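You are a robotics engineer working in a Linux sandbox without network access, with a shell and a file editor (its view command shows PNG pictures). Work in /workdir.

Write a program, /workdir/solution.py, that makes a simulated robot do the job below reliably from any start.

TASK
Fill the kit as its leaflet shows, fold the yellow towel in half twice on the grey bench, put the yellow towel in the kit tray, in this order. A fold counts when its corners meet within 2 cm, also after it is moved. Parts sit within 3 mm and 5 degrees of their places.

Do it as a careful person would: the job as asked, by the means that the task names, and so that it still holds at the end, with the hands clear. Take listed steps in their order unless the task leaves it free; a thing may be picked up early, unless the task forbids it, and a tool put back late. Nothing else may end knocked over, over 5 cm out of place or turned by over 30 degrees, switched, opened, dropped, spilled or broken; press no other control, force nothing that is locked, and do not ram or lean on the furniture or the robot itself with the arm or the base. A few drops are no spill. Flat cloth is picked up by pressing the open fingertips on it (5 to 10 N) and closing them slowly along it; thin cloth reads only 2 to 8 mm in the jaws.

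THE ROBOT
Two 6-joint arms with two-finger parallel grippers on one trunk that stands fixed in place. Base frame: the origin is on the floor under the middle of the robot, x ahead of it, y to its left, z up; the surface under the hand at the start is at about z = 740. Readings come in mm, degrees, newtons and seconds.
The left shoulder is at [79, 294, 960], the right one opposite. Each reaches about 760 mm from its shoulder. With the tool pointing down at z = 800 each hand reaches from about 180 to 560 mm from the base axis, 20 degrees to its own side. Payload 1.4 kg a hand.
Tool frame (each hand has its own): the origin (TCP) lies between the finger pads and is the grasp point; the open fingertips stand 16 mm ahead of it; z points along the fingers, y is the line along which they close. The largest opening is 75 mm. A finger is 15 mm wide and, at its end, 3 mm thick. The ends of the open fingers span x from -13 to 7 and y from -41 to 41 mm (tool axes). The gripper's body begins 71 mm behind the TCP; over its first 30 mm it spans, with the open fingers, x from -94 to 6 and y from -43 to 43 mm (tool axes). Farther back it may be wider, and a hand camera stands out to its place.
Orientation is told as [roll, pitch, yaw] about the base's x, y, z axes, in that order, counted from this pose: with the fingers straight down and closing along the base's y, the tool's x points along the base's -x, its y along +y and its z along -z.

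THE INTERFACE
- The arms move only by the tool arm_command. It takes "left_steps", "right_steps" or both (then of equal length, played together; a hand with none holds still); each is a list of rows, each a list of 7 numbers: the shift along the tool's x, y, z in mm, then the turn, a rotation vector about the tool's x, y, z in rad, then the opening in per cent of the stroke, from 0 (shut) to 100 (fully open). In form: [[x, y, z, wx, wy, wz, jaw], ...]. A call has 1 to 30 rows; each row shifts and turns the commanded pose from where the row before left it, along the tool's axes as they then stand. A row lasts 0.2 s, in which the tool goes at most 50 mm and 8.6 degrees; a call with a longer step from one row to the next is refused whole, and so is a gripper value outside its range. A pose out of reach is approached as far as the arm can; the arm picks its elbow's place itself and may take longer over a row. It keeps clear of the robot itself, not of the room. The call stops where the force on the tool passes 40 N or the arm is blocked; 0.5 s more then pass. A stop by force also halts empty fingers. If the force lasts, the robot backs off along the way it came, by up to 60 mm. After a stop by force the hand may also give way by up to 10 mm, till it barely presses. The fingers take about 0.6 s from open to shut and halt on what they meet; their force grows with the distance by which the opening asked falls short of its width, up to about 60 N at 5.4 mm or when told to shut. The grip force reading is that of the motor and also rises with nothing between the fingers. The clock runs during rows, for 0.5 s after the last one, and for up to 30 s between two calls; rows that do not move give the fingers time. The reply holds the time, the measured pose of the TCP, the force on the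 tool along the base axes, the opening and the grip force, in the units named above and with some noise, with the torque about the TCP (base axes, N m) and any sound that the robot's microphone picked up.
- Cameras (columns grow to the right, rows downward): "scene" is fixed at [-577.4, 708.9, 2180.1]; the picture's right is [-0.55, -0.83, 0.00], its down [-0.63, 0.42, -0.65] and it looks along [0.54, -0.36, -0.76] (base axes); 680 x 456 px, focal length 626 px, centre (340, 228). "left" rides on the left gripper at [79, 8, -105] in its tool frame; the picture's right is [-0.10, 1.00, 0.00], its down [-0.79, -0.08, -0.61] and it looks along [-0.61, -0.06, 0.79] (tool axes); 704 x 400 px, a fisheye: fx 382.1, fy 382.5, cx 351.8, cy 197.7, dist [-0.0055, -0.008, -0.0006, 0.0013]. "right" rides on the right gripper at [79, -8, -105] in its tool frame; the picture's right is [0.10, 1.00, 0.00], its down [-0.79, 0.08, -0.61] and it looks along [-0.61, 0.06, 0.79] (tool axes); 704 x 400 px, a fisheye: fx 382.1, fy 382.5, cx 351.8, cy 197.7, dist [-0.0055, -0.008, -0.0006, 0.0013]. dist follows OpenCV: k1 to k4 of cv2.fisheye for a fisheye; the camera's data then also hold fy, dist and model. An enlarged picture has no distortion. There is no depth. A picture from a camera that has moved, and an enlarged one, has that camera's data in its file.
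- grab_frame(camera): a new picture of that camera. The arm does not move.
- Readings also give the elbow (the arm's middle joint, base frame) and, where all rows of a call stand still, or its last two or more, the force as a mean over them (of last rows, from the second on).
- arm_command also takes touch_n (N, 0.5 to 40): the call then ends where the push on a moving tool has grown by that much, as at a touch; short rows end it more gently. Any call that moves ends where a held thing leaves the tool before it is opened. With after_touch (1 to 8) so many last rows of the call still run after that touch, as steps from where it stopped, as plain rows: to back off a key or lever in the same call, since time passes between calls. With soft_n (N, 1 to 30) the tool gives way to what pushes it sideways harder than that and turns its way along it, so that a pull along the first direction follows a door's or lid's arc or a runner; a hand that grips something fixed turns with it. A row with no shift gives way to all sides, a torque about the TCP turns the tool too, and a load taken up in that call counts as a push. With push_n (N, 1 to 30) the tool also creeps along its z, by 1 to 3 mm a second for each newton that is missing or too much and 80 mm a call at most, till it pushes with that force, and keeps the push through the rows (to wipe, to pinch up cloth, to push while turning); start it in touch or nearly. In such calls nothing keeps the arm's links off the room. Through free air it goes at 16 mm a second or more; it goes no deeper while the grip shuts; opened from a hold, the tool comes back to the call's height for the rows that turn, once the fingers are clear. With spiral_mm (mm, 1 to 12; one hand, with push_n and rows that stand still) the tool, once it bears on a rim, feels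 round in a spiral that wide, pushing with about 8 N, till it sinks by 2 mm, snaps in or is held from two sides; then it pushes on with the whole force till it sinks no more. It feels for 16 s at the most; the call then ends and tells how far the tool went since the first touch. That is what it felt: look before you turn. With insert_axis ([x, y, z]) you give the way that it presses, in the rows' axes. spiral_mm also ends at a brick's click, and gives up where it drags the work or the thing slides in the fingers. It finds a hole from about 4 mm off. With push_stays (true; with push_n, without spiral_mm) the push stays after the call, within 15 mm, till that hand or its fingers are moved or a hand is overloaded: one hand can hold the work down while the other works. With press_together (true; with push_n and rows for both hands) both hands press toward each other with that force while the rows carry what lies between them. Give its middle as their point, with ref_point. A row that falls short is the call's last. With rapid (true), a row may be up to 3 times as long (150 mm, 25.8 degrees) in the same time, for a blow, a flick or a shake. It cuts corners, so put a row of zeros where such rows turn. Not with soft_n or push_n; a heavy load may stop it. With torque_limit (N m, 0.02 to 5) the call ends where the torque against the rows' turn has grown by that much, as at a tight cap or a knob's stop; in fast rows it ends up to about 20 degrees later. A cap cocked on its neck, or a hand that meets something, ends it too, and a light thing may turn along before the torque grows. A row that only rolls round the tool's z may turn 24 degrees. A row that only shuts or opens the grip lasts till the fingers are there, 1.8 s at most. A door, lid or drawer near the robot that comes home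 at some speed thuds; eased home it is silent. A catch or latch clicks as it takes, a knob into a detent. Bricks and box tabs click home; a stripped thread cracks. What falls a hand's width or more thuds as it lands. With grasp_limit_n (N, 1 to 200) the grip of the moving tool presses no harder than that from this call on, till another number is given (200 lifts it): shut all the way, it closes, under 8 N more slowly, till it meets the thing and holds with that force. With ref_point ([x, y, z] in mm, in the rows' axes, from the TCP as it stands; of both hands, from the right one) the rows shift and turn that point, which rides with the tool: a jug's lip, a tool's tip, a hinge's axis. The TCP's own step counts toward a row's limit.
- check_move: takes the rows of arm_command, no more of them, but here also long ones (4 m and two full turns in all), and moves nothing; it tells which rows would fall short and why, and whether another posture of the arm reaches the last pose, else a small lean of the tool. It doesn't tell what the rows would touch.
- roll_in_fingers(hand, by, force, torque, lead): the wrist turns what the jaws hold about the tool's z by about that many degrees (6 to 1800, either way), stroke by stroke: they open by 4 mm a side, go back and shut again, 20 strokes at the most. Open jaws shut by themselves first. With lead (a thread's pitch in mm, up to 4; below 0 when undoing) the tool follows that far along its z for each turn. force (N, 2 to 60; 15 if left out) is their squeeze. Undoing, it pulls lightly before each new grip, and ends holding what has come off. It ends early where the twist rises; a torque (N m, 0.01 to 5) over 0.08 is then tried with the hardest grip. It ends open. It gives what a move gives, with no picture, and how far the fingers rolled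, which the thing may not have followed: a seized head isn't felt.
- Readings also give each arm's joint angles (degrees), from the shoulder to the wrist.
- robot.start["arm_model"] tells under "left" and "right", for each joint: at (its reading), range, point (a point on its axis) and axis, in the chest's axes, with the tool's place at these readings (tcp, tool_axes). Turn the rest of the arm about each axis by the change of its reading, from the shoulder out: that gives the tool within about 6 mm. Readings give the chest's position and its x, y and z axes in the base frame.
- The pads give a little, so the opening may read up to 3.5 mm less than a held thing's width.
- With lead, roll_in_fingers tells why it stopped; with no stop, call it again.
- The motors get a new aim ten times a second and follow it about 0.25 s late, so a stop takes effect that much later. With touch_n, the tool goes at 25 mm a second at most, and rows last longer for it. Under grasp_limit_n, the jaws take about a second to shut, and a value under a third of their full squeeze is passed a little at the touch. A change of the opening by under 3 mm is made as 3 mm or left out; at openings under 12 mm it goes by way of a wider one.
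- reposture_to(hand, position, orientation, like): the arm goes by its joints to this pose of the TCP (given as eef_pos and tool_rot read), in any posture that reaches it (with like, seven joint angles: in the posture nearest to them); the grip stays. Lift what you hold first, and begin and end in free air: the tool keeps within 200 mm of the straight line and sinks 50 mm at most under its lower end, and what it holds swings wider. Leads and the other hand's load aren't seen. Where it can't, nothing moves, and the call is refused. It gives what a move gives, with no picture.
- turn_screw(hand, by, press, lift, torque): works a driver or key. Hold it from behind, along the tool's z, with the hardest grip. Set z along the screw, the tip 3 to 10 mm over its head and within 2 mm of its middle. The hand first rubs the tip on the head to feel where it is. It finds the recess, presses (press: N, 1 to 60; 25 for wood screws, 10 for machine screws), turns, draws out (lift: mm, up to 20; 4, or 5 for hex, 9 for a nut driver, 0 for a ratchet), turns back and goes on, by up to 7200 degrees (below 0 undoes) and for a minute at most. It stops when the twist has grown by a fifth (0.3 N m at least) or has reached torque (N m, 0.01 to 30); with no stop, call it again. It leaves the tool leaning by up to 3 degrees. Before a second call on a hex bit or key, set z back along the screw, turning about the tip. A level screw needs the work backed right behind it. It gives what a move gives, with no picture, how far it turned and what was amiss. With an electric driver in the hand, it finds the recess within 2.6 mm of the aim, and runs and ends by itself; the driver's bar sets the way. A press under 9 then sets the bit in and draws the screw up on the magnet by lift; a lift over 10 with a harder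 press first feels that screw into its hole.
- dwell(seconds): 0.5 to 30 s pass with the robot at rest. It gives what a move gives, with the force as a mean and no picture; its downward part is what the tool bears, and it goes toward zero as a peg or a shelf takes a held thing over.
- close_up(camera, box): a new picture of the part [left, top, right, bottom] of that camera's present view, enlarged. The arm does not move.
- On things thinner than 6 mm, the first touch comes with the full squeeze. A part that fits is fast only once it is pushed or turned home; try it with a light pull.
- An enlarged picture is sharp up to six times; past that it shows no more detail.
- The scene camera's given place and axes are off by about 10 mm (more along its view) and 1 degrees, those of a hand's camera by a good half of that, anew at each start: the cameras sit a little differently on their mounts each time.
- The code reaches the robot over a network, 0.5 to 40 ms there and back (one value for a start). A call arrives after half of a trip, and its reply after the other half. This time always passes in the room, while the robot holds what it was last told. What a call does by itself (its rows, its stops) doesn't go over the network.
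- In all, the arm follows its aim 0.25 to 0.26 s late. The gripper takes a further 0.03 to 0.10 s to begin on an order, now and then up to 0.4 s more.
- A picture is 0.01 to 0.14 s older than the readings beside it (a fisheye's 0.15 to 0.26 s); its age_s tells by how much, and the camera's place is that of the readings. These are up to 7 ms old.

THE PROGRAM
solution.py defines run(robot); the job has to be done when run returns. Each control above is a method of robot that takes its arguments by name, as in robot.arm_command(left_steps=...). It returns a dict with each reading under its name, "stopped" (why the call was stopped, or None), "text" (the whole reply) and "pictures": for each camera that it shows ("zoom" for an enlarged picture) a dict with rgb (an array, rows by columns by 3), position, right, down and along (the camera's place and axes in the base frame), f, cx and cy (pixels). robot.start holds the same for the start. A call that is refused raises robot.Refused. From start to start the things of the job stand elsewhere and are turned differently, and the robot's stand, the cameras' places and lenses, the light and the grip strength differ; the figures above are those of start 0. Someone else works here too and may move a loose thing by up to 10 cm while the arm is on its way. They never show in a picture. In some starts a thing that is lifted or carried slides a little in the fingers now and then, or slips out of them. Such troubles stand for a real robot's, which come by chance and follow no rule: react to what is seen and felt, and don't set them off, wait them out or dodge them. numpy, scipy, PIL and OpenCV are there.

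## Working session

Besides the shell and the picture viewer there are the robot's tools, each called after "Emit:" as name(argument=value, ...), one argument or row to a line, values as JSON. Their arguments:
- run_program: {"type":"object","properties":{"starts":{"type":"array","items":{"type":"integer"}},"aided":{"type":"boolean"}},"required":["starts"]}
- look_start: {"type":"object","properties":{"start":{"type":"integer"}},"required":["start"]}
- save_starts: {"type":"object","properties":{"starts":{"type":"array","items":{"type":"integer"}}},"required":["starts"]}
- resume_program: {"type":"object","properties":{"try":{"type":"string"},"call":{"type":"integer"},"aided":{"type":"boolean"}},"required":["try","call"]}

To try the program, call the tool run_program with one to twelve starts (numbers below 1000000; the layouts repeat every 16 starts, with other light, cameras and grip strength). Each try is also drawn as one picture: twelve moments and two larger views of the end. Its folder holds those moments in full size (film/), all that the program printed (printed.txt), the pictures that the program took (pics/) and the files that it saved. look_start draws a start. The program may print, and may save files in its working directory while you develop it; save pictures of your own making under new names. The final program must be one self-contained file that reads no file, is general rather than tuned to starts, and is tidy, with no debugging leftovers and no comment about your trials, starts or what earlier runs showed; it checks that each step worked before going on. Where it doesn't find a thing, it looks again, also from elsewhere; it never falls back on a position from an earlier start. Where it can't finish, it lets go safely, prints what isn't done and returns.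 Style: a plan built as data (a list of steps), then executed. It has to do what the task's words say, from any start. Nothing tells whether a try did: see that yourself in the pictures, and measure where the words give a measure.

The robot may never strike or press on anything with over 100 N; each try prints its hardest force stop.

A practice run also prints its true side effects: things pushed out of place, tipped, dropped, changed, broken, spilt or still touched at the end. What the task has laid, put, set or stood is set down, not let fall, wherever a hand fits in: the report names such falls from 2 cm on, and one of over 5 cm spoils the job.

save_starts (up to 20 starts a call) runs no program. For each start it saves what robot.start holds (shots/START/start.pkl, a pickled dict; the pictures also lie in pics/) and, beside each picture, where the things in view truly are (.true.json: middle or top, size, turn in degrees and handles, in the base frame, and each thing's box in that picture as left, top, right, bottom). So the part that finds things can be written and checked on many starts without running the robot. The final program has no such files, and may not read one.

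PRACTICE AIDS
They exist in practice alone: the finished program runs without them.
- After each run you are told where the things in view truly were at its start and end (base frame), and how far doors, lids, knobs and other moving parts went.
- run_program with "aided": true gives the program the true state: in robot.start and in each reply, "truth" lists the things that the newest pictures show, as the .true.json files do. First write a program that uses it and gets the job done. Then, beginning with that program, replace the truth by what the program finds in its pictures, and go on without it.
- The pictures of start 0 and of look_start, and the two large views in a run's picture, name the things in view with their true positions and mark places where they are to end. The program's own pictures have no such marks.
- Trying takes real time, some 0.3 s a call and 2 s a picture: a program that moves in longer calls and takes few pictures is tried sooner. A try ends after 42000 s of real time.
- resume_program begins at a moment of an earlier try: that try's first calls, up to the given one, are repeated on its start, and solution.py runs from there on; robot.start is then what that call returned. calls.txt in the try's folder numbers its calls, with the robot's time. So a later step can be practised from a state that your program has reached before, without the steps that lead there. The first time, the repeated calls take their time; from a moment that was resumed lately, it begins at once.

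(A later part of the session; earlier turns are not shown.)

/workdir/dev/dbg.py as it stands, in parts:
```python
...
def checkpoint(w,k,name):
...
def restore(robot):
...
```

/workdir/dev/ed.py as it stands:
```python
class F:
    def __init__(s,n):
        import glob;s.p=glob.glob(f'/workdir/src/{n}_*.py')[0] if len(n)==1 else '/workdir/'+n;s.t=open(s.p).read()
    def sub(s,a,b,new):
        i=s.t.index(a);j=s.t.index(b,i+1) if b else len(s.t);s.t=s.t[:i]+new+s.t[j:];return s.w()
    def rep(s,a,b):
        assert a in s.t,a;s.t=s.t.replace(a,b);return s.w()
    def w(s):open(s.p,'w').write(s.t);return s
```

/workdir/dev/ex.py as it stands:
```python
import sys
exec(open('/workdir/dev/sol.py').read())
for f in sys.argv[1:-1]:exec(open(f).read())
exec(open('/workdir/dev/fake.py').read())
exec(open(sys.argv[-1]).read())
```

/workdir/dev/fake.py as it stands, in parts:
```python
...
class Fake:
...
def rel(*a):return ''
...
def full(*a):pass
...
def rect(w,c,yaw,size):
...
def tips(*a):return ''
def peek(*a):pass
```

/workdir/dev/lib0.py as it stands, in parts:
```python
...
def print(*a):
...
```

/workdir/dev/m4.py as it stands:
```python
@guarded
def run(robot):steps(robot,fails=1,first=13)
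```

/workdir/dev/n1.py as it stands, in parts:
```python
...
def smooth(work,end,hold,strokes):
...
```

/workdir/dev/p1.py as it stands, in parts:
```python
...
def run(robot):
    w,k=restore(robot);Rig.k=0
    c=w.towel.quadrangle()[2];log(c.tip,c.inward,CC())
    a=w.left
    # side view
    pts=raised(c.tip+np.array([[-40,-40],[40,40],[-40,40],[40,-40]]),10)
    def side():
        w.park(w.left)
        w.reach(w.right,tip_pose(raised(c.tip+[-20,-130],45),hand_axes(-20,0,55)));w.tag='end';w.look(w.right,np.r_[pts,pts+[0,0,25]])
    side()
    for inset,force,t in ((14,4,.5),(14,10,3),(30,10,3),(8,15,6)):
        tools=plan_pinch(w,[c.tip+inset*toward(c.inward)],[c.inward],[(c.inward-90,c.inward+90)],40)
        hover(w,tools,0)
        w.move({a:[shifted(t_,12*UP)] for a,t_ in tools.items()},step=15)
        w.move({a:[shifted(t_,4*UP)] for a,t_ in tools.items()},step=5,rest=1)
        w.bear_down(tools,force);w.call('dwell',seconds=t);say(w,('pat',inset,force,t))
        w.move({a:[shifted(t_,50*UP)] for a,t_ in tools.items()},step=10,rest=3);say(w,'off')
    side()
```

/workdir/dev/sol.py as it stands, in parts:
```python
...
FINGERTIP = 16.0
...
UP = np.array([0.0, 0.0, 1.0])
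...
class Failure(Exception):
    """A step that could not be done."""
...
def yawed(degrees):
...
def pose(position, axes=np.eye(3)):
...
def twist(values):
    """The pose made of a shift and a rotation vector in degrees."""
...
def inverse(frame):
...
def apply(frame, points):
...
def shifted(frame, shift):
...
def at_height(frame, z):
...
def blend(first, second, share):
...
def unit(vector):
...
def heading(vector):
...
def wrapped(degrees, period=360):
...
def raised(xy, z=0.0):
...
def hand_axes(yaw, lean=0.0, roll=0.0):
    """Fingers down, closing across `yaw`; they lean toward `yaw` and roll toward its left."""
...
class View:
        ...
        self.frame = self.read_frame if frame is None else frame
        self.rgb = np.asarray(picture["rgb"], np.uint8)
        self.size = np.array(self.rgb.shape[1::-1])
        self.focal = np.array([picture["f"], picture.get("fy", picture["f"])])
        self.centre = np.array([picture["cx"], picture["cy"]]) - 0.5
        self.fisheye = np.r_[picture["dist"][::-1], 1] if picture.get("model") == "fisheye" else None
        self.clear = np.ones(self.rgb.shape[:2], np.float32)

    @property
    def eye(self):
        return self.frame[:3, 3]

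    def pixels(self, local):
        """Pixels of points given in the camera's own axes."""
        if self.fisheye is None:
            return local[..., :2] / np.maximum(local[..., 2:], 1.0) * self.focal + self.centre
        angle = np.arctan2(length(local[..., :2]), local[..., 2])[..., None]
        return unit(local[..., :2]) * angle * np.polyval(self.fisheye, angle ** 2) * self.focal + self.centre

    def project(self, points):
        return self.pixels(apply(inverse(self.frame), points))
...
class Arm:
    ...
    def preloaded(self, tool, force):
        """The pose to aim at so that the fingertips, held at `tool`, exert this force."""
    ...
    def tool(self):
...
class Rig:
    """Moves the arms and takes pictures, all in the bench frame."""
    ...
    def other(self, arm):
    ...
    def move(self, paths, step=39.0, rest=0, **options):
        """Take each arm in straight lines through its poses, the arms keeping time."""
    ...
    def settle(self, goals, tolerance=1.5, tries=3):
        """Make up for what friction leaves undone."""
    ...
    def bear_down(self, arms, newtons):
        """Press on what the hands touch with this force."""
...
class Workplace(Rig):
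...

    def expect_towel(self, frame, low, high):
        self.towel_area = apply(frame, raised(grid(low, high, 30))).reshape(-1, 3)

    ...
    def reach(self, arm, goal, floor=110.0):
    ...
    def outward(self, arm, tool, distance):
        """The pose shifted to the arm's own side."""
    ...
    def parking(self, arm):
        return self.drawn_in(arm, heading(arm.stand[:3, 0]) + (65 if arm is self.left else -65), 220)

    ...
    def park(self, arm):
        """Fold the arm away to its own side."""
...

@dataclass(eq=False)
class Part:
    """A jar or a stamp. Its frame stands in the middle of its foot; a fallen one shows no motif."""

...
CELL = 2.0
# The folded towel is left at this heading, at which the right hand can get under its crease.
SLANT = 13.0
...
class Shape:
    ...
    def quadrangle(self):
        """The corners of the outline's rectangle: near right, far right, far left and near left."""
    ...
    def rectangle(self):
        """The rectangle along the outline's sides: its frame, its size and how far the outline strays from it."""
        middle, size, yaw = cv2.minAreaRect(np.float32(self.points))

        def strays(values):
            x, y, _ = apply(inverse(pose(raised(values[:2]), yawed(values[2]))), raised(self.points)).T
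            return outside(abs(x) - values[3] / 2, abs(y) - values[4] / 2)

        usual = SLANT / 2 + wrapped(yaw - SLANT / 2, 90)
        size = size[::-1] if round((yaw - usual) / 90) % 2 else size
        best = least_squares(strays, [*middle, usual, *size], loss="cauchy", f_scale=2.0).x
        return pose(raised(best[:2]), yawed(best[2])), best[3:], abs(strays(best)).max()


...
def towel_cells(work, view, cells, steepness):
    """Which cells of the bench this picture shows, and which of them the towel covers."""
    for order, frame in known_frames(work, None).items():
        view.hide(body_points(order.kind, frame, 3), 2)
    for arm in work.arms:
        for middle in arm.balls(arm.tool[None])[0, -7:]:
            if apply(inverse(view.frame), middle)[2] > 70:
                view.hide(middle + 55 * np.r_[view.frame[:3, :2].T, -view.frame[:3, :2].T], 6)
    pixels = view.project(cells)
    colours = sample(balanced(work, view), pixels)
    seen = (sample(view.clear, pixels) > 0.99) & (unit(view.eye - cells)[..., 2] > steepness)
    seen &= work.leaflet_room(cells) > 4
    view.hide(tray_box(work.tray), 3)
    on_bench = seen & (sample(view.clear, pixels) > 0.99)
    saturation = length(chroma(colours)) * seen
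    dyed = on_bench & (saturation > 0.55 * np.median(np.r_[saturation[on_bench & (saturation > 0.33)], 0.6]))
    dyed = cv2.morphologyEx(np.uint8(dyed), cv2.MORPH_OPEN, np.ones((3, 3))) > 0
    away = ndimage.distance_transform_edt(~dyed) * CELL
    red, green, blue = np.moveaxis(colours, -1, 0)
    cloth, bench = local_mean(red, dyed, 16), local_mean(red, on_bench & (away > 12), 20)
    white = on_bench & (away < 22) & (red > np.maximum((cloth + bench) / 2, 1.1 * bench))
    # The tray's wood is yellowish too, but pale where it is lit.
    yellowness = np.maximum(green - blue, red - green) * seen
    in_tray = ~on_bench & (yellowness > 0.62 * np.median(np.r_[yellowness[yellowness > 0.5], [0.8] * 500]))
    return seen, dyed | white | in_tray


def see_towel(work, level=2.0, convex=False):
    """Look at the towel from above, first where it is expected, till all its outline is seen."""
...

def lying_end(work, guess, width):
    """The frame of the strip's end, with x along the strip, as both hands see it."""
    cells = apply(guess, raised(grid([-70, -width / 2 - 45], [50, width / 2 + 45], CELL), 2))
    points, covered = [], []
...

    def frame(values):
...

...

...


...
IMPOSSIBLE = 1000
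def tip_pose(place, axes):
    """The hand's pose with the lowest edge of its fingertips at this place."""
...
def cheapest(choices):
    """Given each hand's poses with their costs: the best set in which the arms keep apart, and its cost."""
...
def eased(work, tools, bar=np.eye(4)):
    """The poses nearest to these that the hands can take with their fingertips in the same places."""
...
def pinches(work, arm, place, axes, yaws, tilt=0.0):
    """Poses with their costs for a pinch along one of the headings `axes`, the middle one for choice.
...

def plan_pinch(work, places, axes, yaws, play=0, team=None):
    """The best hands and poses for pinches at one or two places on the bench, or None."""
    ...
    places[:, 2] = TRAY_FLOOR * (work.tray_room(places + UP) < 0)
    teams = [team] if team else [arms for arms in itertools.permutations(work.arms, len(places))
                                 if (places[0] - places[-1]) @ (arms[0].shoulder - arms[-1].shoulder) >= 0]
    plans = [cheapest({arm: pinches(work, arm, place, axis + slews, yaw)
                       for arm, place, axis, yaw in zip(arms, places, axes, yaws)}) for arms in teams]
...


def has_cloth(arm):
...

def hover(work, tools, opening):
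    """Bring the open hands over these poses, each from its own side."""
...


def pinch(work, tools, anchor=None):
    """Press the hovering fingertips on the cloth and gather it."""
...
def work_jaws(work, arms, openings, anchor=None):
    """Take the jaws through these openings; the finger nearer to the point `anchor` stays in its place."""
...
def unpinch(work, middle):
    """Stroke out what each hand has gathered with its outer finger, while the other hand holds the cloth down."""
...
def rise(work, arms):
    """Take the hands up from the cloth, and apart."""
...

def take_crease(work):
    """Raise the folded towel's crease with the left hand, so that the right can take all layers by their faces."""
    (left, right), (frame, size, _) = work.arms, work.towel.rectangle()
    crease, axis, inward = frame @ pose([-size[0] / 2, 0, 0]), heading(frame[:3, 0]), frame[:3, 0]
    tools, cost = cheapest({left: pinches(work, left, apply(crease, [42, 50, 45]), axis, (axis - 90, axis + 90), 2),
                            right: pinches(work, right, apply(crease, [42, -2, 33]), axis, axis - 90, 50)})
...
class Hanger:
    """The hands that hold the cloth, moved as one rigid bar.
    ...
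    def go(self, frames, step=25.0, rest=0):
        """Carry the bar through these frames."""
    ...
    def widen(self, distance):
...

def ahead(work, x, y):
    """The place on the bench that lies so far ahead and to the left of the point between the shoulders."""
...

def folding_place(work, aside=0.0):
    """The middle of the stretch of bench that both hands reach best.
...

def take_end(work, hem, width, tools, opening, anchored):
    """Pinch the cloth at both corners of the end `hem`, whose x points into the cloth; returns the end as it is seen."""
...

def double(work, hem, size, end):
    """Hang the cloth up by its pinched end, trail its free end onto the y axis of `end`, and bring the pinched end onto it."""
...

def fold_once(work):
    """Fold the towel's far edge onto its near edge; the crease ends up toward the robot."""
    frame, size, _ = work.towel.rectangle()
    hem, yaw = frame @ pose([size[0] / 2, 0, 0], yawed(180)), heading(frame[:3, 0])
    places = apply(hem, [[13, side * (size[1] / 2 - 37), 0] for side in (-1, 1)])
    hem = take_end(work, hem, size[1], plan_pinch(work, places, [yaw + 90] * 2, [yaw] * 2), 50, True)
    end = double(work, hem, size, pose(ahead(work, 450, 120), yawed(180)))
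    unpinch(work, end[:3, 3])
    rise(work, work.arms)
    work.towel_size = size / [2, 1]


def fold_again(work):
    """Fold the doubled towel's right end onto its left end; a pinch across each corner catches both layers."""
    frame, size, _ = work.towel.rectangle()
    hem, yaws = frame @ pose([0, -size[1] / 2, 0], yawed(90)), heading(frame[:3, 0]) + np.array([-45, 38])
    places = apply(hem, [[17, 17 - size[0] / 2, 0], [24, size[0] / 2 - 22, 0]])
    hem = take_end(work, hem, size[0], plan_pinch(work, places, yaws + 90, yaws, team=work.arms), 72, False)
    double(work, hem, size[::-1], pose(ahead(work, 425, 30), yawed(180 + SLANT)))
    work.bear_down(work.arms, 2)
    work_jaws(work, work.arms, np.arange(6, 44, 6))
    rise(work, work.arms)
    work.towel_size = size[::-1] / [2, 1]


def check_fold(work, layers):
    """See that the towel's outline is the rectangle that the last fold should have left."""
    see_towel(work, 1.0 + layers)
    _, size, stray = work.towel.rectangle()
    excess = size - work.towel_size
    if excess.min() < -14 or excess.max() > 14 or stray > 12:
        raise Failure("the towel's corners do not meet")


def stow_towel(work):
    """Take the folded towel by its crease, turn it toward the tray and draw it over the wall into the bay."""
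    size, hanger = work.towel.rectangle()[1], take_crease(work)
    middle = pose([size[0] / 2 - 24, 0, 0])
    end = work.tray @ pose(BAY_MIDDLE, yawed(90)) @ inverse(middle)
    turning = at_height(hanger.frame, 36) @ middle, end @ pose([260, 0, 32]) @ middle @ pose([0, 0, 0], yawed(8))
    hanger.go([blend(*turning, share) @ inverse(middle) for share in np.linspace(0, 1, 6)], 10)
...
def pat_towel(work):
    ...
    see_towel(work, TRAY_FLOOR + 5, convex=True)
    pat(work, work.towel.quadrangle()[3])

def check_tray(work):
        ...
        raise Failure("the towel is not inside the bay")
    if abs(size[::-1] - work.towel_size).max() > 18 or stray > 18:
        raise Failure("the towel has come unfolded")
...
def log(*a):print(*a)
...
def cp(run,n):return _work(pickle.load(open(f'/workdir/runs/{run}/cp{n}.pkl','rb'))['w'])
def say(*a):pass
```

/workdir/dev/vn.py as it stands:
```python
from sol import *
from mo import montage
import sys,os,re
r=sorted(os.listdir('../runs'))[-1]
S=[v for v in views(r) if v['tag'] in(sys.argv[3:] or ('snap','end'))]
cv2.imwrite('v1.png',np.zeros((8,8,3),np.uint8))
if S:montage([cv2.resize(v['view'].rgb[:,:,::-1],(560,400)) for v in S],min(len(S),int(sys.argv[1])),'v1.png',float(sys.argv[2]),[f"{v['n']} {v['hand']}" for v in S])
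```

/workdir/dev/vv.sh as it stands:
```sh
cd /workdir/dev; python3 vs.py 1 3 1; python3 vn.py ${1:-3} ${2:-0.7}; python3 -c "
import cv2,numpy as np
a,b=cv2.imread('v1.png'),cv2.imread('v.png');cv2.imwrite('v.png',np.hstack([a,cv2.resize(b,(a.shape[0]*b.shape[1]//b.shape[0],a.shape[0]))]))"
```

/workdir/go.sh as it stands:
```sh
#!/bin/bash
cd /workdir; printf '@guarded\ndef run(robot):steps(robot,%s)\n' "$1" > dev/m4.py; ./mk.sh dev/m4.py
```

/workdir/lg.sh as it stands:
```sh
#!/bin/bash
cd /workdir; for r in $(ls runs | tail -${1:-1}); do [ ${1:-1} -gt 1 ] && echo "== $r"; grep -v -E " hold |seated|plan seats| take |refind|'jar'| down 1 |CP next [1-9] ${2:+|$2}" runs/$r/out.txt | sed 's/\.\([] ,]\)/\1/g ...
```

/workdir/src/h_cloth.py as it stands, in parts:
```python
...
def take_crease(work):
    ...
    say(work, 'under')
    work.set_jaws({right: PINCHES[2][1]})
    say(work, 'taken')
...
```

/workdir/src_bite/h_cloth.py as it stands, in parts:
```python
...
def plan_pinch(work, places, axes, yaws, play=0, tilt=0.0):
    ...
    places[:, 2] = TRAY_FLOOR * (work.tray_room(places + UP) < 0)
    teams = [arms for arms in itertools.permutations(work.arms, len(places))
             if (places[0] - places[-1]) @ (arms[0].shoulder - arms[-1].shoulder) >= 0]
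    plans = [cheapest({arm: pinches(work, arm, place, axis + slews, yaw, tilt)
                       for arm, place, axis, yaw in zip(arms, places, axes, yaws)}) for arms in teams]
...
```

View /workdir/dev/v.png

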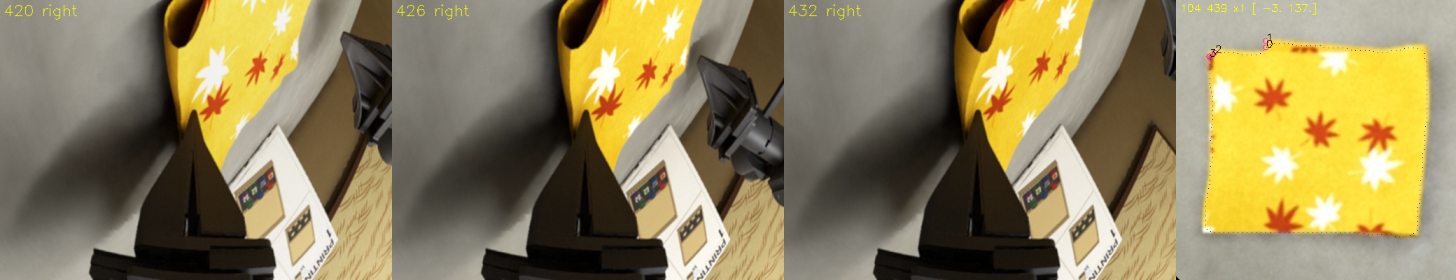

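```bash
cd /workdir/dev && python3 - <<'E'
from ed import F
h=F('h')
h.rep("def take_crease(work):",'''def smooth(work, holder, place, strokes):
    """Hold the cloth down at `place` with one hand, while the other strokes it flat from point to point."""
    def fingertip(arm, point):
        return tip_pose(raised(point, 4), hand_axes(work.facing, 8, 36 if arm is work.right else -36))

    arm = work.other(holder)
    tools = eased(work, {holder: fingertip(holder, place), arm: fingertip(arm, strokes[0][0])})
    hover(work, tools, 0)
    work.move({holder: [tools[holder]]}, step=12)
    work.bear_down([holder], 12)
    for stroke in strokes:
        first, last = (eased(work, {arm: tip_pose(raised(point, 4), tools[arm][:3, :3])})[arm] for point in stroke)
        work.move({arm: [shifted(first, 40 * UP), shifted(first, 12 * UP), first]}, step=25, rest=1)
        work.move({arm: [arm.preloaded(first, -3 * UP), arm.preloaded(last, -3 * UP), shifted(last, 40 * UP)]}, step=9)
        say(work, 'stroked')
    rise(work, work.arms)


def take_crease(work):''')
h.rep("hover(work, tools, opening):","hover(work, tools, opening):")
F('c').rep("    def expect_towel",'''    @property
    def facing(self):
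        return heading(self.right.stand[:3, 0])

    def expect_towel''').rep("heading(arm.stand[:3, 0]) + (65","self.facing + (65")
i=F('i')
i.sub("def double(","def check_fold",'''def fold_once(work):
    """Hang the towel up by its far edge, trail its other edge onto the bench and bring the held edge down on that."""
    frame, (depth, width), _ = work.towel.rectangle()
    hem, yaw = frame @ pose([depth / 2, 0, 0], yawed(180)), heading(frame[:3, 0])
    places = apply(hem, [[13, side * (width / 2 - 37), 0] for side in (-1, 1)])
    hem = take_end(work, hem, width, plan_pinch(work, places, [yaw + 90] * 2, [yaw] * 2), 50, True)
    hanger, end = Hanger(work, work.arms, yaw + 180), ahead(work, 450, 40) @ pose([0, 0, 0], yawed(180))
    grip = inverse(hem) @ hanger.frame
    hang, bar = depth - grip[0, 3], end @ grip @ pose([-grip[0, 3], 0, 0])
    hanger.go([hanger.frame @ twist([x, 0, z, 0, tilt, 0]) for x, z, tilt in ((8, 35, 25), (40, 115, 50), (60, 255, 55))])
    hanger.go([blend(hanger.frame, bar @ twist([-95, 0, hang + 25, 0, 60, 0]), share) for share in (0.5, 1)], rest=5)
    say(work, 'hung')
    stations = ((-87, hang + 11, 60), (25, hang - 24, 60), (75, hang - 52, 60), (135, hang - 132, 60), (110, 100, 40),
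                (90, 55, 20), (75, 20, 0))
    hanger.go([bar @ twist([x, 0, z, 0, tilt, 0]) for x, z, tilt in stations], 20, 2)
    say(work, 'over')
    if not hanger.loaded:
        raise Failure("the towel slipped from the fingers")
    end = lying_end(work, end, width)
    log(rel(end))
    hanger.widen(2)
    hanger.go([shifted(end @ grip, z * UP) for z in (16, 11)], 8, 1)
    work.settle({arm: arm.aim for arm in work.arms})
    work.move({arm: [shifted(arm.aim, -7 * UP)] for arm in work.arms}, step=3)
    log(tips(work, end), rel(end))
    work.expect_towel(end, [-30, -width / 2 - 30], [200, width / 2 + 30])
    work.towel_size = np.array([depth / 2, width])
    unpinch(work, end[:3, 3])
    rise(work, work.arms)


def fold_again(work):
    """Turn the doubled towel's right end over onto its left end; a pinch across each corner catches both layers."""
    frame, (width, depth), _ = work.towel.rectangle()
    hem, end = (frame @ pose([0, side * depth / 2, 0], yawed(-90 * side)) for side in (-1, 1))
    places, yaws = apply(hem, [[18, 18 - width / 2, 0], [22, width / 2 - 22, 0]]), heading(frame[:3, 0]) + np.array([-45, 45])
    hem = take_end(work, hem, width, plan_pinch(work, places, yaws + 90, yaws, team=work.arms), 72, False)
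    taken = {arm: arm.tool @ pose(FINGERTIP * UP) for arm in work.arms}
    mirrored = {arm: pose(apply(inverse(hem), taken[arm][:3, 3]) * [1, -1, 0] + [GATHERED, 0, 0], hand_axes(*angles))
                for arm, angles in zip(work.arms, ((110, -10, -35), (90, 25, 20)))}

    def carry(stations, step):
        path = [eased(work, {arm: at_height(blend(taken[arm], end @ mirrored[arm], share), z) @ pose(-FINGERTIP * UP)
                             for arm in taken}) for share, z in stations]
        work.move({arm: [tools[arm] for tools in path] for arm in taken}, step, 2)

    carry(((0.02, 30), (0.15, 75), (0.35, 100), (0.55, 105), (0.75, 85), (0.88, 50), (0.94, 28)), 15)
    say(work, 'over')
    if not all(map(has_cloth, work.arms)):
        raise Failure("the towel slipped from the fingers")
    end = lying_end(work, end, width)
    carry([(1, 12)], 8)
    work.settle({arm: arm.aim for arm in work.arms}, 2.5, 2)
    log(tips(work, end), rel(end))
    work.expect_towel(end, [-30, -width / 2 - 30], [200, width / 2 + 30])
    work.towel_size = np.array([width, depth / 2])
    work_jaws(work, work.arms, np.arange(6, 34, 6), end[:3, 3] - 500 * UP)
    rise(work, work.arms)
    strokes = [[[100, 0, 0], [-20, 0, 0]], [[85, -45, 0], [-20, -62, 0]], [[85, 45, 0], [-20, 66, 0]]]
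    smooth(work, work.right, apply(end, [depth / 2 - 22, 0, 0]), apply(end, strokes))
    log(rel(end))


''')
i.sub("def ahead","def folding_place",'''# So much more cloth comes out of a pinch across the corner when it has been turned over.
GATHERED = 46.0


def ahead(work, x, y):
    """The frame on the bench that faces as the robot does, so far ahead and to the left of the point between its shoulders."""
    return pose(raised((work.left.shoulder + work.right.shoulder) / 2), yawed(work.facing)) @ pose([x, y, 0])


''')
F('g').sub("# The folded towel is left at","\n\n@dataclass","").rep("usual = SLANT / 2 + wrapped(yaw - SLANT / 2, 90)","usual = wrapped(yaw, 90)")
h=F('h')
h.rep('''    crease, axis, inward = frame @ pose([-size[0] / 2, 0, 0]), heading(frame[:3, 0]), frame[:3, 0]
''','''    crease, axis, inward = frame @ pose([0, -size[1] / 2, 0], yawed(90)), heading(frame[:3, 1]), frame[:3, 1]
''')
i.rep("middle = pose([size[0] / 2 - 24, 0, 0])","middle = pose([size[1] / 2 - 24, 0, 0])").rep("pose([0, 0, 0], yawed(8))","pose([0, 0, 0], yawed(0))")
i.rep("quadrangle()[3]","quadrangle()[2]").rep("abs(size[::-1] - work.towel_size)","abs(size - work.towel_size)")
E
cd ..; ./go.sh 'fails=1,first=13'; cd dev; cat > t1.py <<'E'
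w=cp('095_start0',375);w.robot=Fake(w);say=lambda *a:0
fold_again(w);print('x x STOW')
rect(w,[0,104],0,[157,167]);w.park(w.right);w.park(w.left)
stow_towel(w)
E
python3 ex.py t1.py > o.txt; grep -v '^ *$' o.txt | awk '{printf $3" "}'; sed -n '/STOW/,$p' o.txt; grep -n "BAY_MIDDLE =" ../src/*.py
```

```text
-45, 280 197 23 26 26 27 28 26 39 40 43 46 44 87 158 245 23 27 44 27 27 55 55 55 55 166 166 207 STOW 284 569 [('left', 367 372 375 380 381 381 381 381 53 45 27 x x STOW
25 apart 284 | [ 70 273 168] j[ 87 -39  -7] sl 15 rm 10 | [-260 -569  207] j[88 -3 -2] sl 14 rm 10
17 apart 569 | [-262  574  205] j[88  0 -2] sl 14 rm 10 | [-260 -569  207] j[88 -3 -2] sl 14 rm 10
crease 36.52590862913541 [('left', -1, 20), ('right', 0, 0)]
26 apart 367 | [-52  42  83] j[52 13 37] sl 14 rm 10 | [-260 -569  207] j[88 -3 -2] sl 14 rm 10
3 apart 372 | [-52  43  53] j[47 13 37] sl 52 rm 10 | [-260 -569  207] j[88 -3 -2] sl 14 rm 10
4 apart 375 | [-52  43  10] j[39 13 37] sl 58 rm 10 | [-260 -569  207] j[88 -3 -2] sl 14 rm 10
2 apart 380 | [-53  43  -1] j[37 13 37] sl 64 rm 6 | [-260 -569  207] j[88 -3 -2] sl 14 rm 10
9 apart 381 | [-53  43  -1] j[37 13 37] sl 65 rm 6 | [-260 -569  207] j[88 -3 -2] sl 14 rm 10
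4 apart 381 | [-53  43  -1] j[37 13 37] sl 65 rm 6 | [-260 -569  207] j[88 -3 -2] sl 14 rm 10
17 apart 381 | [-53  43  -1] j[37 13 37] sl 65 rm 6 | [-260 -569  207] j[88 -3 -2] sl 14 rm 10
13 apart 381 | [-49  61  52] j[43 13 34] sl 59 rm 4 | [-260 -569  207] j[88 -3 -2] sl 14 rm 10
25 apart 53 | [-49  61  52] j[43 13 34] sl 59 rm 10 | [ 3 -4 82] j[ 37  46 -30] sl 14 rm 10
7 apart 45 | [-49  61  52] j[43 13 34] sl 59 rm 10 | [ 3 21 34] j[ 28  45 -34] sl 42 rm 10
7 apart 27 | [-49  61  52] j[43 13 34] sl 59 rm 10 | [ 3 66 33] j[ 26  43 -40] sl 44 rm 10
../src/b_tray.py:9:BAY_MIDDLE = np.array([54.0, 0.0, TRAY_FLOOR])Traceback (most recent call last):
  File "/workdir/dev/ex.py", line 5, in <module>
    exec(open(sys.argv[-1]).read())
    ~~~~^^^^^^^^^^^^^^^^^^^^^^^^^^^
  File "<string>", line 4, in <module>
  File "<string>", line 2189, in stow_towel
  File "<string>", line 1879, in take_crease
NameError: name 'PINCHES' is not defined
```

```bash
cd /workdir && sed -i 's/work.set_jaws({right: PINCHES\[2\]\[1\]})/work.set_jaws({right: 2.5})/' src/h_cloth.py && ./go.sh 'fails=1,first=13'
```

```text
(no output)
```

Emit:
resume_program(
  try="095_start0",
  call=375,
  aided=true,
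)

```text
start 0: the program ran to its end; ended at 897 s after 39 calls; force stops 0; side effects: none; picture: runs/105_start0/film.png
truly, at the start (base frame, mm): red plum stamp middle [372.0, -189.0, 760.0], turned 6.0 degrees; blue wave stamp middle [398.0, -303.0, 760.0], turned 167.0 degrees; green pine stamp middle [606.0, -168.0, 760.0], turned 37.0 degrees; purple iris stamp middle [316.0, -292.0, 760.0], turned 147.0 degrees; red ink jar middle [464.0, -340.0, 760.0], turned 137.0 degrees; blue ink jar middle [444.0, -231.0, 760.0], turned 59.0 degrees; green ink jar middle [509.0, -223.0, 760.0], turned 87.0 degrees; yellow towel middle [476.0, 320.0, 761.0], its own corners [[503.0, 335.0, 741.0], [512.0, 238.0, 748.0], [498.0, 262.0, 789.0], [377.0, 364.0, 741.0]], 28% lying open; grey bench top [585.0, 180.0, 740.0], turned 90.0 degrees; kit tray top [499.0, -5.0, 745.0], turned 90.0 degrees; kit tray middle [445.0, -5.0, 753.0], turned -90.0 degrees
truly, at the end (base frame, mm): red plum stamp middle [316.0, -224.0, 765.0], turned -91.0 degrees; blue wave stamp middle [315.0, -276.0, 765.0], turned -91.0 degrees; green pine stamp middle [314.0, -328.0, 765.0], turned -91.0 degrees; purple iris stamp middle [312.0, -380.0, 765.0], turned -91.0 degrees; red ink jar middle [367.0, -239.0, 765.0], turned -121.0 degrees; blue ink jar middle [366.0, -303.0, 765.0], turned 56.0 degrees; green ink jar middle [363.0, -367.0, 765.0], turned 115.0 degrees; yellow towel middle [439.0, 107.0, 744.0], its own corners [[514.0, 184.0, 743.0], [519.0, 180.0, 741.0], [495.0, 189.0, 746.0], [485.0, 218.0, 741.0]], 28% lying open; grey bench top [585.0, 180.0, 740.0], turned 90.0 degrees; kit tray top [504.0, -306.0, 745.0], turned 89.0 degrees; kit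 leaflet middle [786.0, 47.0, 873.0], turned -83.0 degrees; kit tray middle [450.0, -305.0, 753.0], turned -91.0 degrees
```

```bash
cd /workdir && ./lg.sh 1 "left the tool" 160; cd dev; python3 vs.py 1 3 1
```

```text
375: edge ['left', -45, 36, 'right', 45, 36]
380: lying end [1.1 -3 -0.7] 10703 0.26 0.00 [79.2 -146.3 0]
380: [[338,-67,3],[338,-72,1],[0,-77,1],[10,-74,4]]
384: shut 2.8, 0 2.2, 2 [[74,185,4],[80,185,1],[70,-132,8],[65,-128,12]]
384: [[24, -58, 0], [13, 66, 2]] [[331,-69,4],[331,-75,1],[14,-68,8],[18,-63,12]]
386: over 2.4, 25 2.2, 33 [[72,184,4],[78,184,1],[63,103,19],[62,107,26]]
388: lying end [2.7 1.4 -0.9] 7824 0.31 0.02 [-77.6 187.8 0]
391: [[70, 55, 11], [59, -63, 14]] [[2,75,4],[2,80,1],[72,64,5],[68,63,12]]
394: risen 29.8, 79 30.2, 79 [[71,185,3],[77,184,1],[56,105,20],[53,106,22]]
402: stroked 0.0, 44 0.0, 2 [77,183,1] [[-35,34,0],[-5,1,2],[-32,19,8]] SPREAD 49
404: stroked 0.0, 44 0.0, 2 [77,183,1] [[-33,34,0],[-5,1,2],[-30,17,10]] SPREAD 47
406: stroked 0.0, 44 0.0, 2 [74,185,1] [[-34,38,0],[-5,4,3],[-24,9,5]] SPREAD 51
408: risen 0.0, 102 0.0, 72 [74,185,1] [[-34,38,0],[-5,4,2],[-24,9,5]] SPREAD 51
409: [[-3,69,3],[1,74,1],[-8,50,6],[-37,40,1]]
410: CP next 14 fold_again t 884.0 179
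413: shape 0.28 [-10 113] 8 [159 185] 13 [11, 8, 10, 12] [74,185,1] [[-34,38,0],[-5,4,2],[-24,9,5]] SPREAD 51
413: FAIL check the second fold the towel's corners do not meet
414: CP next 10 check_fold t 896.6 189
414: real time 189
```

View /workdir/dev/v.png

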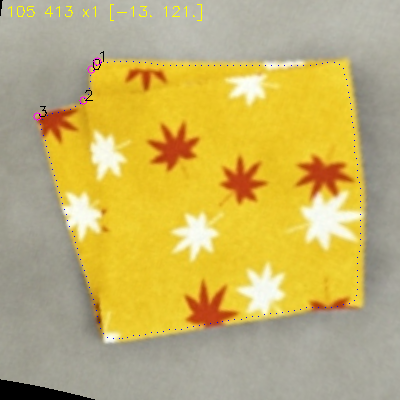

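```bash
cd /workdir && cat > dev/n1.py <<'E'
def fingertip(work, arm, point, z=4):
    return tip_pose(raised(point, z), hand_axes(work.facing, 8, 36 if arm is work.right else -36))
def stroke(work, arm, a, b):
    first, last = (eased(work, {arm: fingertip(work, arm, p)})[arm] for p in (a, b))
    work.move({arm: [shifted(first, 40 * UP), shifted(first, 12 * UP), first]}, step=25, rest=1)
    work.move({arm: [arm.preloaded(first, -2 * UP), arm.preloaded(last, -2 * UP), shifted(last, 40 * UP)]}, step=9)
def fold2(work,Y=15,D=46):
    left,right=work.arms
    frame, (width, depth), _ = work.towel.rectangle()
    hem, end = (frame @ pose([0, side * depth / 2, 0], yawed(-90 * side)) for side in (-1, 1));yaw=heading(frame[:3,0])
    tools,cost=cheapest({left:pinches(work,left,apply(hem,[D-30,-Y,0]),yaw+90,yaw,3)});log(cost)
    hover(work,tools,60);seen=lying_end(work,hem,width);log(rel(seen))
    pinch(work,{left:seen@inverse(hem)@tools[left]},frame[:3,3]);log(tips(work,seen),rel(seen))
    taken=left.tool@pose(FINGERTIP*UP);grip=pose([apply(inverse(seen),taken[:3,3])[0]+3,Y,0],hand_axes(90,8,-45))
    def carry(stations, step):
        work.move({left:[eased(work,{left:at_height(blend(taken,end@grip,s),z)@pose(-FINGERTIP*UP)})[left] for s,z in stations]},step,2)
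    carry(((0.02, 30), (0.15, 80), (0.35, 108), (0.55, 112)), 15);log(rel(end));peek(work)
    carry(((0.75, 92), (0.9, 55), (0.97, 25)), 15);say(work,'over')
    end=lying_end(work,end,width)
    carry([(1,10)],8);work.settle({left:left.aim},2,2);log(tips(work,end),rel(end))
    pin=fingertip(work,right,apply(end,[depth/2-28,Y,0]));right.jaw=0
    work.reach(right,shifted(pin,[0,-60,70]),90);full(work,right);work.move({right:[shifted(pin,35*UP)]},rest=1);work.move({right:[pin]},step=10,rest=1);work.bear_down([right],9);log(tips(work,end),rel(end))
    work_jaws(work,[left],[12,18,18],end[:3,3]-500*UP)
    work.move({left:[shifted(left.tool,-45*end[:3,0]+18*UP),shifted(left.tool,-50*end[:3,0]+50*UP)]},step=10);log(rel(end));full(work,left);left.jaw=0
    for a,b in (((95,Y),(-20,Y)),((85,52),(-20,64)),((85,-48),(-20,-60))):
        stroke(work,left,*apply(end,raised([a,b])));log(tips(work,end),rel(end));full(work,left)
    rise(work,work.arms)
    work.expect_towel(end, [-30, -110], [200, 110])
    see_towel(work,5)
E
cat > dev/n2.py <<'E'
@guarded
def run(robot):
    w,k=restore(robot);Rig.k=0
    fold2(w);checkpoint(w,15,'fold2')
E
./mk.sh dev/n1.py dev/n2.py; cd dev; cat > t1.py <<'E'
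w=cp('095_start0',375);w.robot=Fake(w);say=lambda *a:0
fold2(w)
E
python3 ex.py n1.py t1.py | grep -v '^ *$' | awk '{printf $3" "}'
```

```text
 218 251 263 269 271 271 271 268 447 545 173 106 104 104 97 109 26 29 45 45 61 61 160 161 199 
```

Emit:
resume_program(
  try="095_start0",
  call=375,
  aided=true,
)

```text
start 0: the program ran to its end; ended at 889 s after 42 calls; force stops 0; side effects: none; picture: runs/106_start0/film.png
truly, at the start (base frame, mm): red plum stamp middle [372.0, -189.0, 760.0], turned 6.0 degrees; blue wave stamp middle [398.0, -303.0, 760.0], turned 167.0 degrees; green pine stamp middle [606.0, -168.0, 760.0], turned 37.0 degrees; purple iris stamp middle [316.0, -292.0, 760.0], turned 147.0 degrees; red ink jar middle [464.0, -340.0, 760.0], turned 137.0 degrees; blue ink jar middle [444.0, -231.0, 760.0], turned 59.0 degrees; green ink jar middle [509.0, -223.0, 760.0], turned 87.0 degrees; yellow towel middle [476.0, 320.0, 761.0], its own corners [[503.0, 335.0, 741.0], [512.0, 238.0, 748.0], [498.0, 262.0, 789.0], [377.0, 364.0, 741.0]], 28% lying open; grey bench top [585.0, 180.0, 740.0], turned 90.0 degrees; kit tray top [499.0, -5.0, 745.0], turned 90.0 degrees; kit tray middle [445.0, -5.0, 753.0], turned -90.0 degrees
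truly, at the end (base frame, mm): red plum stamp middle [316.0, -224.0, 765.0], turned -91.0 degrees; blue wave stamp middle [315.0, -276.0, 765.0], turned -91.0 degrees; green pine stamp middle [314.0, -328.0, 765.0], turned -91.0 degrees; purple iris stamp middle [312.0, -380.0, 765.0], turned -91.0 degrees; red ink jar middle [367.0, -239.0, 765.0], turned -121.0 degrees; blue ink jar middle [366.0, -303.0, 765.0], turned 56.0 degrees; green ink jar middle [363.0, -367.0, 765.0], turned 115.0 degrees; yellow towel middle [446.0, 117.0, 744.0], its own corners [[512.0, 185.0, 742.0], [518.0, 184.0, 741.0], [521.0, 207.0, 749.0], [522.0, 202.0, 741.0]], 28% lying open; grey bench top [585.0, 180.0, 740.0], turned 90.0 degrees; kit tray top [504.0, -306.0, 745.0], turned 89.0 degrees; kit tray middle [450.0, -305.0, 753.0], turned -91.0 degrees; kit leaflet middle [786.0, 47.0, 873.0], turned -83.0 degrees
```

```bash
cd /workdir && ./lg.sh 1 "left the tool" 160; dev/vv.sh 4 0.55
```

```text
375: 48.35
379: lying end [2.5 -9.5 -1.6] 4460 0.27 0.01 [85.8 -146.1 0]
379: [[338,-56,3],[338,-61,1],[0,-71,1],[10,-67,4]]
384: shut 4.0, 3 53.8, 207 [[75,184,3],[80,184,1],[56,-122,23],[53,-108,32]]
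384: [[49, -17, 3], [-431, 254, 207]] [[330,-58,3],[330,-63,1],[23,-47,23],[37,-44,32]]
385: [[6,77,3],[6,82,1],[182,50,120],[159,54,123]]
387: over 3.4, 26 53.8, 207 [[75,184,3],[80,184,1],[52,112,38],[51,129,32]]
389: lying end [2.9 3.3 0.2] 3594 0.35 0.01 [-75.8 186.1 0]
392: [[53, 17, 12], [754, -262, 207]] [[0,68,4],[-1,73,1],[67,53,27],[50,51,17]]
397: [[53, 17, 12], [139, 10, 5]] [[-1,68,4],[-1,73,1],[67,53,27],[50,51,17]]
399: [[-3,63,3],[-2,69,1],[19,55,32],[-4,51,3]]
402: [[-19, 15, 44], [138, 10, 5]] [[-3,64,2],[-2,69,1],[-24,70,3],[-19,73,1]]
405: [[-19, 63, 44], [138, 10, 5]] [[-5,62,2],[-4,68,1],[-32,69,8],[-22,72,1]]
408: [[-20, -60, 45], [138, 10, 5]] [[-3,65,2],[-2,71,1],[-25,74,9],[-20,75,1]]
411: risen 0.0, 106 0.0, 74 [73,189,1] [[4,18,0],[-6,1,1],[3,23,8]] SPREAD 25
416: shape 0.26 [-2 126] 0 [153 176] 7 [5, 4, 3, 4] [73,189,1] [[4,18,0],[-6,1,1],[3,23,8]] SPREAD 25
417: CP next 15 fold2 t 889.5 211
417: real time 211
```

View /workdir/dev/v.png

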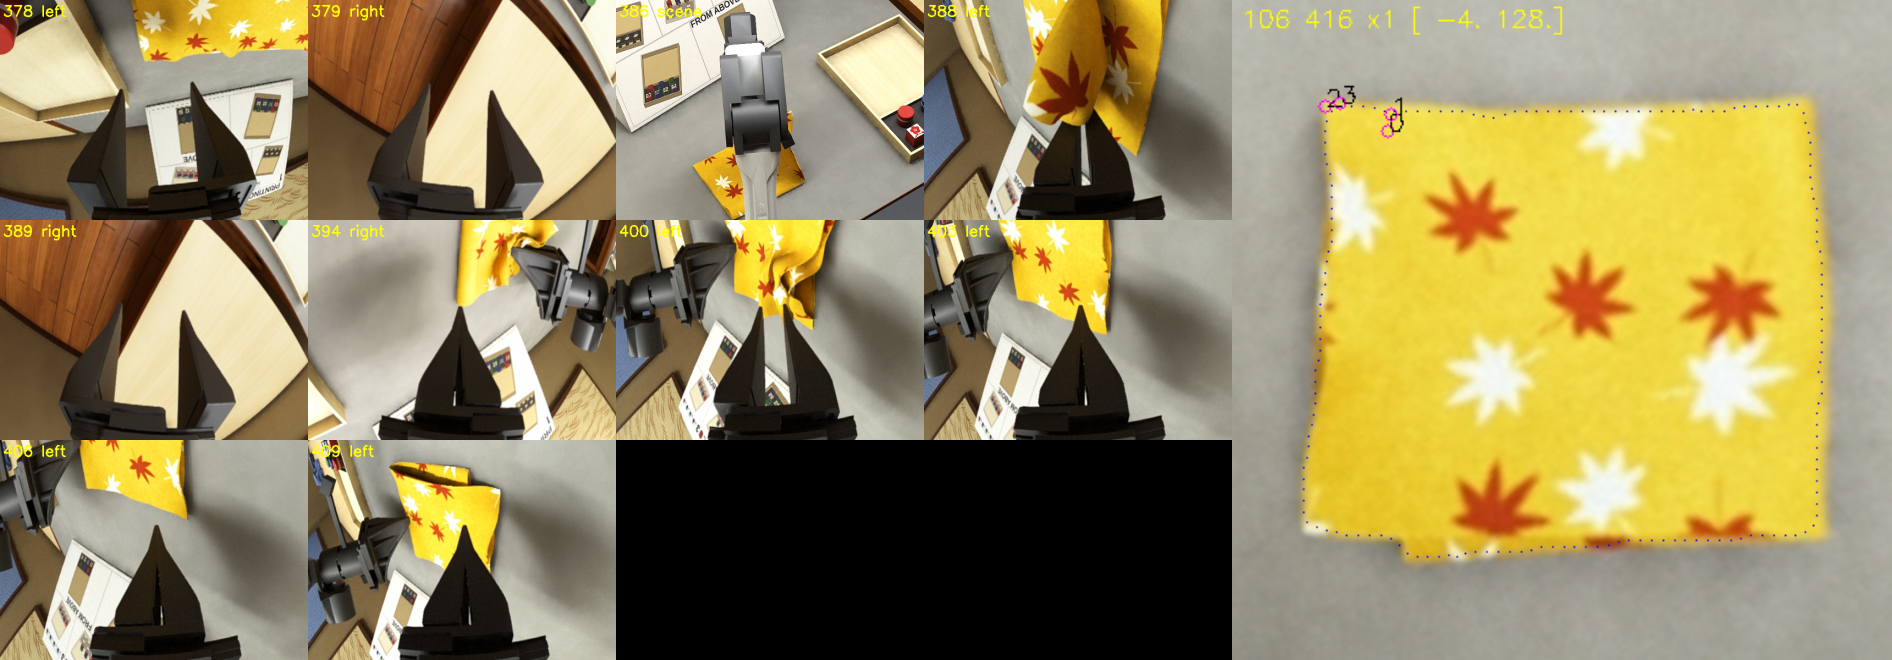

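```bash
cd /workdir/dev && python3 - <<'E'
from ed import F
h=F('h')
h.sub("def smooth(","def take_crease",'''def fingertip(work, arm, point):
    """The pose in which the shut hand, leaning in from its own side, touches the cloth at this point."""
    tool = tip_pose(raised(point, 4), hand_axes(work.facing, 8, 36 if arm is work.right else -36))
    return eased(work, {arm: tool})[arm]


def hold_down(work, arm, point):
    """Pin the cloth to the bench."""
    tool, arm.jaw = fingertip(work, arm, point), 0
    work.reach(arm, work.outward(arm, shifted(tool, 70 * UP), 60), 90)
    work.move({arm: [shifted(tool, 30 * UP)]}, rest=1)
    work.move({arm: [tool]}, step=10, rest=1)
    work.bear_down([arm], 9)


def stroke(work, arm, start, end):
    """Draw the shut fingers lightly over the cloth."""
    first, last, arm.jaw = fingertip(work, arm, start), fingertip(work, arm, end), 0
    work.move({arm: [shifted(first, 40 * UP), shifted(first, 12 * UP), first]}, step=25, rest=1)
    work.move({arm: [arm.preloaded(first, -2 * UP), arm.preloaded(last, -2 * UP), shifted(last, 40 * UP)]}, step=9)
    say(work, 'stroked')


''')
g=F('g')
g.rep("def lying_end(work, guess, width):","def lying_end(work, guess, width, arms):").rep("as both hands see it","as these hands see it").rep('''    for arm in work.arms:
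        work.tag = 'snap\'''','''    for arm in arms:
        work.tag = 'snap\'''')
i=F('i')
i.sub("# So much more cloth","def ahead","")
i.sub("def take_end","def fold_once","")
i.rep('''    hem = take_end(work, hem, width, plan_pinch(work, places, [yaw + 90] * 2, [yaw] * 2), 50, True)
''','''    tools = plan_pinch(work, places, [yaw + 90] * 2, [yaw] * 2)
    if tools is None:
        raise Failure("the towel's far corners cannot be reached")
    hover(work, tools, 50)
    guess, hem = hem, lying_end(work, hem, width, work.arms)
    log(rel(hem))
    pinch(work, {arm: hem @ inverse(guess) @ tool for arm, tool in tools.items()}, hem[:3, 3])
    log(tips(work, hem), rel(hem))
''').rep("end = lying_end(work, end, width)\n    log(rel(end))","end = lying_end(work, end, width, work.arms)\n    log(rel(end))")
i.sub("def fold_again","def check_fold",'''def fold_again(work):
    """Turn the doubled towel's right end over onto its left end with the left hand, and stroke it flat."""
    (left, right), (frame, (width, depth), _) = work.arms, work.towel.rectangle()
    end, yaw, line = frame @ pose([0, depth / 2, 0], yawed(-90)), heading(frame[:3, 0]), 15
    tools, cost = cheapest({left: pinches(work, left, apply(end, [depth - 16, line, 0]), yaw + 90, yaw, 3)})
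    if cost >= IMPOSSIBLE:
        raise Failure("the towel's right end cannot be reached")
    hover(work, tools, 60)
    pinch(work, tools, frame[:3, 3])
    log(tips(work, end), rel(end))
    taken = left.tool @ pose(FINGERTIP * UP)

    def carry(stations, step):
        x, y, _ = apply(inverse(end), taken[:3, 3])
        goal = end @ pose([depth - x + SLACK, y, 0], hand_axes(90, 8, -45))
        tools = [at_height(blend(taken, goal, share), z) @ pose(-FINGERTIP * UP) for share, z in stations]
        work.move({left: [eased(work, {left: tool})[left] for tool in tools]}, step, 2)

    carry(((0.02, 30), (0.15, 78), (0.35, 102), (0.55, 106), (0.75, 88), (0.9, 55), (0.96, 25)), 15)
    say(work, 'over')
    if not has_cloth(left):
        raise Failure("the towel slipped from the fingers")
    end = end @ pose(apply(inverse(end) @ lying_end(work, end, width, [left]), [0, width / 3, 0]) * [1, 0, 0])
    carry([(1, 10)], 8)
    work.settle({left: left.aim}, 2, 2)
    log(tips(work, end), rel(end))
    work.expect_towel(end, [-30, -width / 2 - 30], [200, width / 2 + 30])
    work.towel_size = np.array([width, depth / 2])
    pin = apply(end, [depth / 2 - 25, line, 0])
    hold_down(work, right, pin)
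    work_jaws(work, [left], [12, 18, 18], end[:3, 3] - 500 * UP)
    work.move({left: [shifted(left.tool, x * end[:3, 0] + z * UP) for x, z in ((-45, 18), (-50, 50))]}, step=10)
    for goal in apply(end, [[-20, line, 0], [-15, 20 - width / 2, 0], [-15, width / 2 - 14, 0]]):
        stroke(work, left, pin + 45 * unit(goal - pin), goal)
    rise(work, work.arms)


''')
i.rep("def ahead","# So much cloth is drawn out of the second fold's loose crease when it is stroked flat.\nSLACK = 15.0\n\n\ndef ahead")
h.sub("    teams = [team]","    plans = [",'''    teams = [arms for arms in itertools.permutations(work.arms, len(places))
             if (places[0] - places[-1]) @ (arms[0].shoulder - arms[-1].shoulder) >= 0]
''').rep("play=0, team=None","play=0")
E
cd ..; ./go.sh 'fails=1,first=13'
```

```text
(no output)
```

Emit:
resume_program(
  try="095_start0",
  call=375,
  aided=true,
)

```text
start 0: the program ran to its end; ended at 1003 s after 78 calls; force stops 0; side effects: none; picture: runs/107_start0/film.png
truly, at the start (base frame, mm): red plum stamp middle [372.0, -189.0, 760.0], turned 6.0 degrees; blue wave stamp middle [398.0, -303.0, 760.0], turned 167.0 degrees; green pine stamp middle [606.0, -168.0, 760.0], turned 37.0 degrees; purple iris stamp middle [316.0, -292.0, 760.0], turned 147.0 degrees; red ink jar middle [464.0, -340.0, 760.0], turned 137.0 degrees; blue ink jar middle [444.0, -231.0, 760.0], turned 59.0 degrees; green ink jar middle [509.0, -223.0, 760.0], turned 87.0 degrees; yellow towel middle [476.0, 320.0, 761.0], its own corners [[503.0, 335.0, 741.0], [512.0, 238.0, 748.0], [498.0, 262.0, 789.0], [377.0, 364.0, 741.0]], 28% lying open; grey bench top [585.0, 180.0, 740.0], turned 90.0 degrees; kit tray top [499.0, -5.0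, 745.0], turned 90.0 degrees; kit tray middle [445.0, -5.0, 753.0], turned -90.0 degrees
truly, at the end (base frame, mm): red plum stamp middle [302.0, 65.0, 765.0], turned -89.0 degrees; blue wave stamp middle [303.0, 13.0, 765.0], turned -89.0 degrees; green pine stamp middle [304.0, -39.0, 765.0], turned -89.0 degrees; purple iris stamp middle [306.0, -91.0, 765.0], turned -89.0 degrees; red ink jar middle [353.0, 52.0, 765.0], turned -120.0 degrees; blue ink jar middle [355.0, -12.0, 765.0], turned 64.0 degrees; green ink jar middle [356.0, -76.0, 765.0], turned 120.0 degrees; yellow towel middle [492.0, -23.0, 750.0], its own corners [[557.0, 70.0, 748.0], [559.0, 74.0, 746.0], [568.0, 44.0, 754.0], [566.0, 45.0, 750.0]], 27% lying open; grey bench top [585.0, 180.0, 740.0], turned 90.0 degrees; kit tray top [495.0, -8.0, 745.0], turned 91.0 degrees
```

```bash
cd /workdir && ./lg.sh 1 "left the tool" 160; cd dev; python3 vs.py 1 3 1
```

```text
382: shut 6.1, 2 53.8, 207 [[74,189,3],[79,189,1],[68,-143,6],[65,-138,10]]
382: [[292, 14, 2], [757, -256, 207]] [[1,76,3],[1,81,1],[333,69,6],[327,66,10]]
384: over 3.6, 22 53.8, 207 [[75,190,3],[80,190,1],[64,84,24],[63,90,27]]
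385: lying end [-3 1.1 0.1] 3496 0.42 0.00 [-78 192.1 0]
388: [[57, 15, 12], [760, -256, 207]] [[-3,76,4],[-3,82,1],[96,69,15],[79,66,33]]
396: stroked 0.0, 44 0.0, 3 [79,196,1] [[-5,1,2],[2,-31,4],[2,-23,6]] SPREAD 33
398: stroked 0.0, 46 0.0, 3 [79,196,1] [[-6,1,2],[2,-31,5],[-6,-22,8]] SPREAD 33
400: stroked 0.0, 45 0.0, 3 [79,197,1] [[-5,2,2],[2,-28,4],[-4,-16,6]] SPREAD 31
402: risen 0.0, 104 0.0, 71 [79,197,1] [[-5,2,2],[2,-28,4],[-4,-16,5]] SPREAD 31
404: CP next 14 fold_again t 875.4 173
407: shape 0.26 [-0 114] 0 [154 170] 3 [4, 3, 1, 3] [79,197,1] [[-5,2,2],[2,-28,4],[-4,-16,5]] SPREAD 31
408: CP next 15 check_fold t 888.7 182
408: crease 36.58 ['left', -1, 20, 'right', 0, 0]
415: shut 11.2, 4 0.0, 209 [80,199,1] [[-6,2,2],[1,-28,4],[-3,-16,5]] SPREAD 31
416: raised 10.1, 47 0.0, 209 [67,200,1] [[-6,2,2],[3,-27,4],[-2,-16,5]] SPREAD 30
418: before 10.1, 48 55.8, 41 [67,199,1] [[-6,2,2],[3,-28,4],[-2,-16,5]] SPREAD 31
419: under 10.1, 48 55.8, 39 [67,198,1] [[-6,2,2],[3,-27,4],[-2,-16,5]] SPREAD 30
420: taken 10.0, 48 4.9, 42 [65,193,1] [[-5,3,2],[-2,-15,4],[3,-26,4]] SPREAD 30
423: alone 30.0, 202 4.4, 42 [65,194,1] [[-6,2,2],[3,-26,3],[-1,-14,4]] SPREAD 29
424: turned 30.0, 202 4.4, 39 [119,33,1] [[-6,2,2],[4,-26,4],[3,-19,6]] SPREAD 30
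427: out 30.0, 202 20.2, 90 [126,-219,6] [[-2,-5,2],[6,-30,4],[8,-31,8]] SPREAD 33
428: CP next 16 stow_towel t 943.4 337
430: shape 0.27 [54 -312] 2 [161 175] 6 [10, 4, 7, 6] [126,-219,6] [[-2,-5,2],[6,-30,4],[8,-31,8]] SPREAD 33
434: pat 30.0, 202 0.0, 9 [125,-220,6] [[-1,-5,1],[7,-29,4],[9,-30,8]] SPREAD 32
436: CP next 17 pat_towel t 963.6 355
438: shape 0.27 [53 -311] 2 [160 174] 6 [8, 3, 7, 5] [126,-220,6] [[-2,-4,2],[6,-30,4],[8,-30,8]] SPREAD 32
439: CP next 18 check_tray t 971.0 360
451: CP next 19 fetch_tray t 995.8 395
453: CP next 20 clear_hands t 1002.5 399
453: real time 399
```

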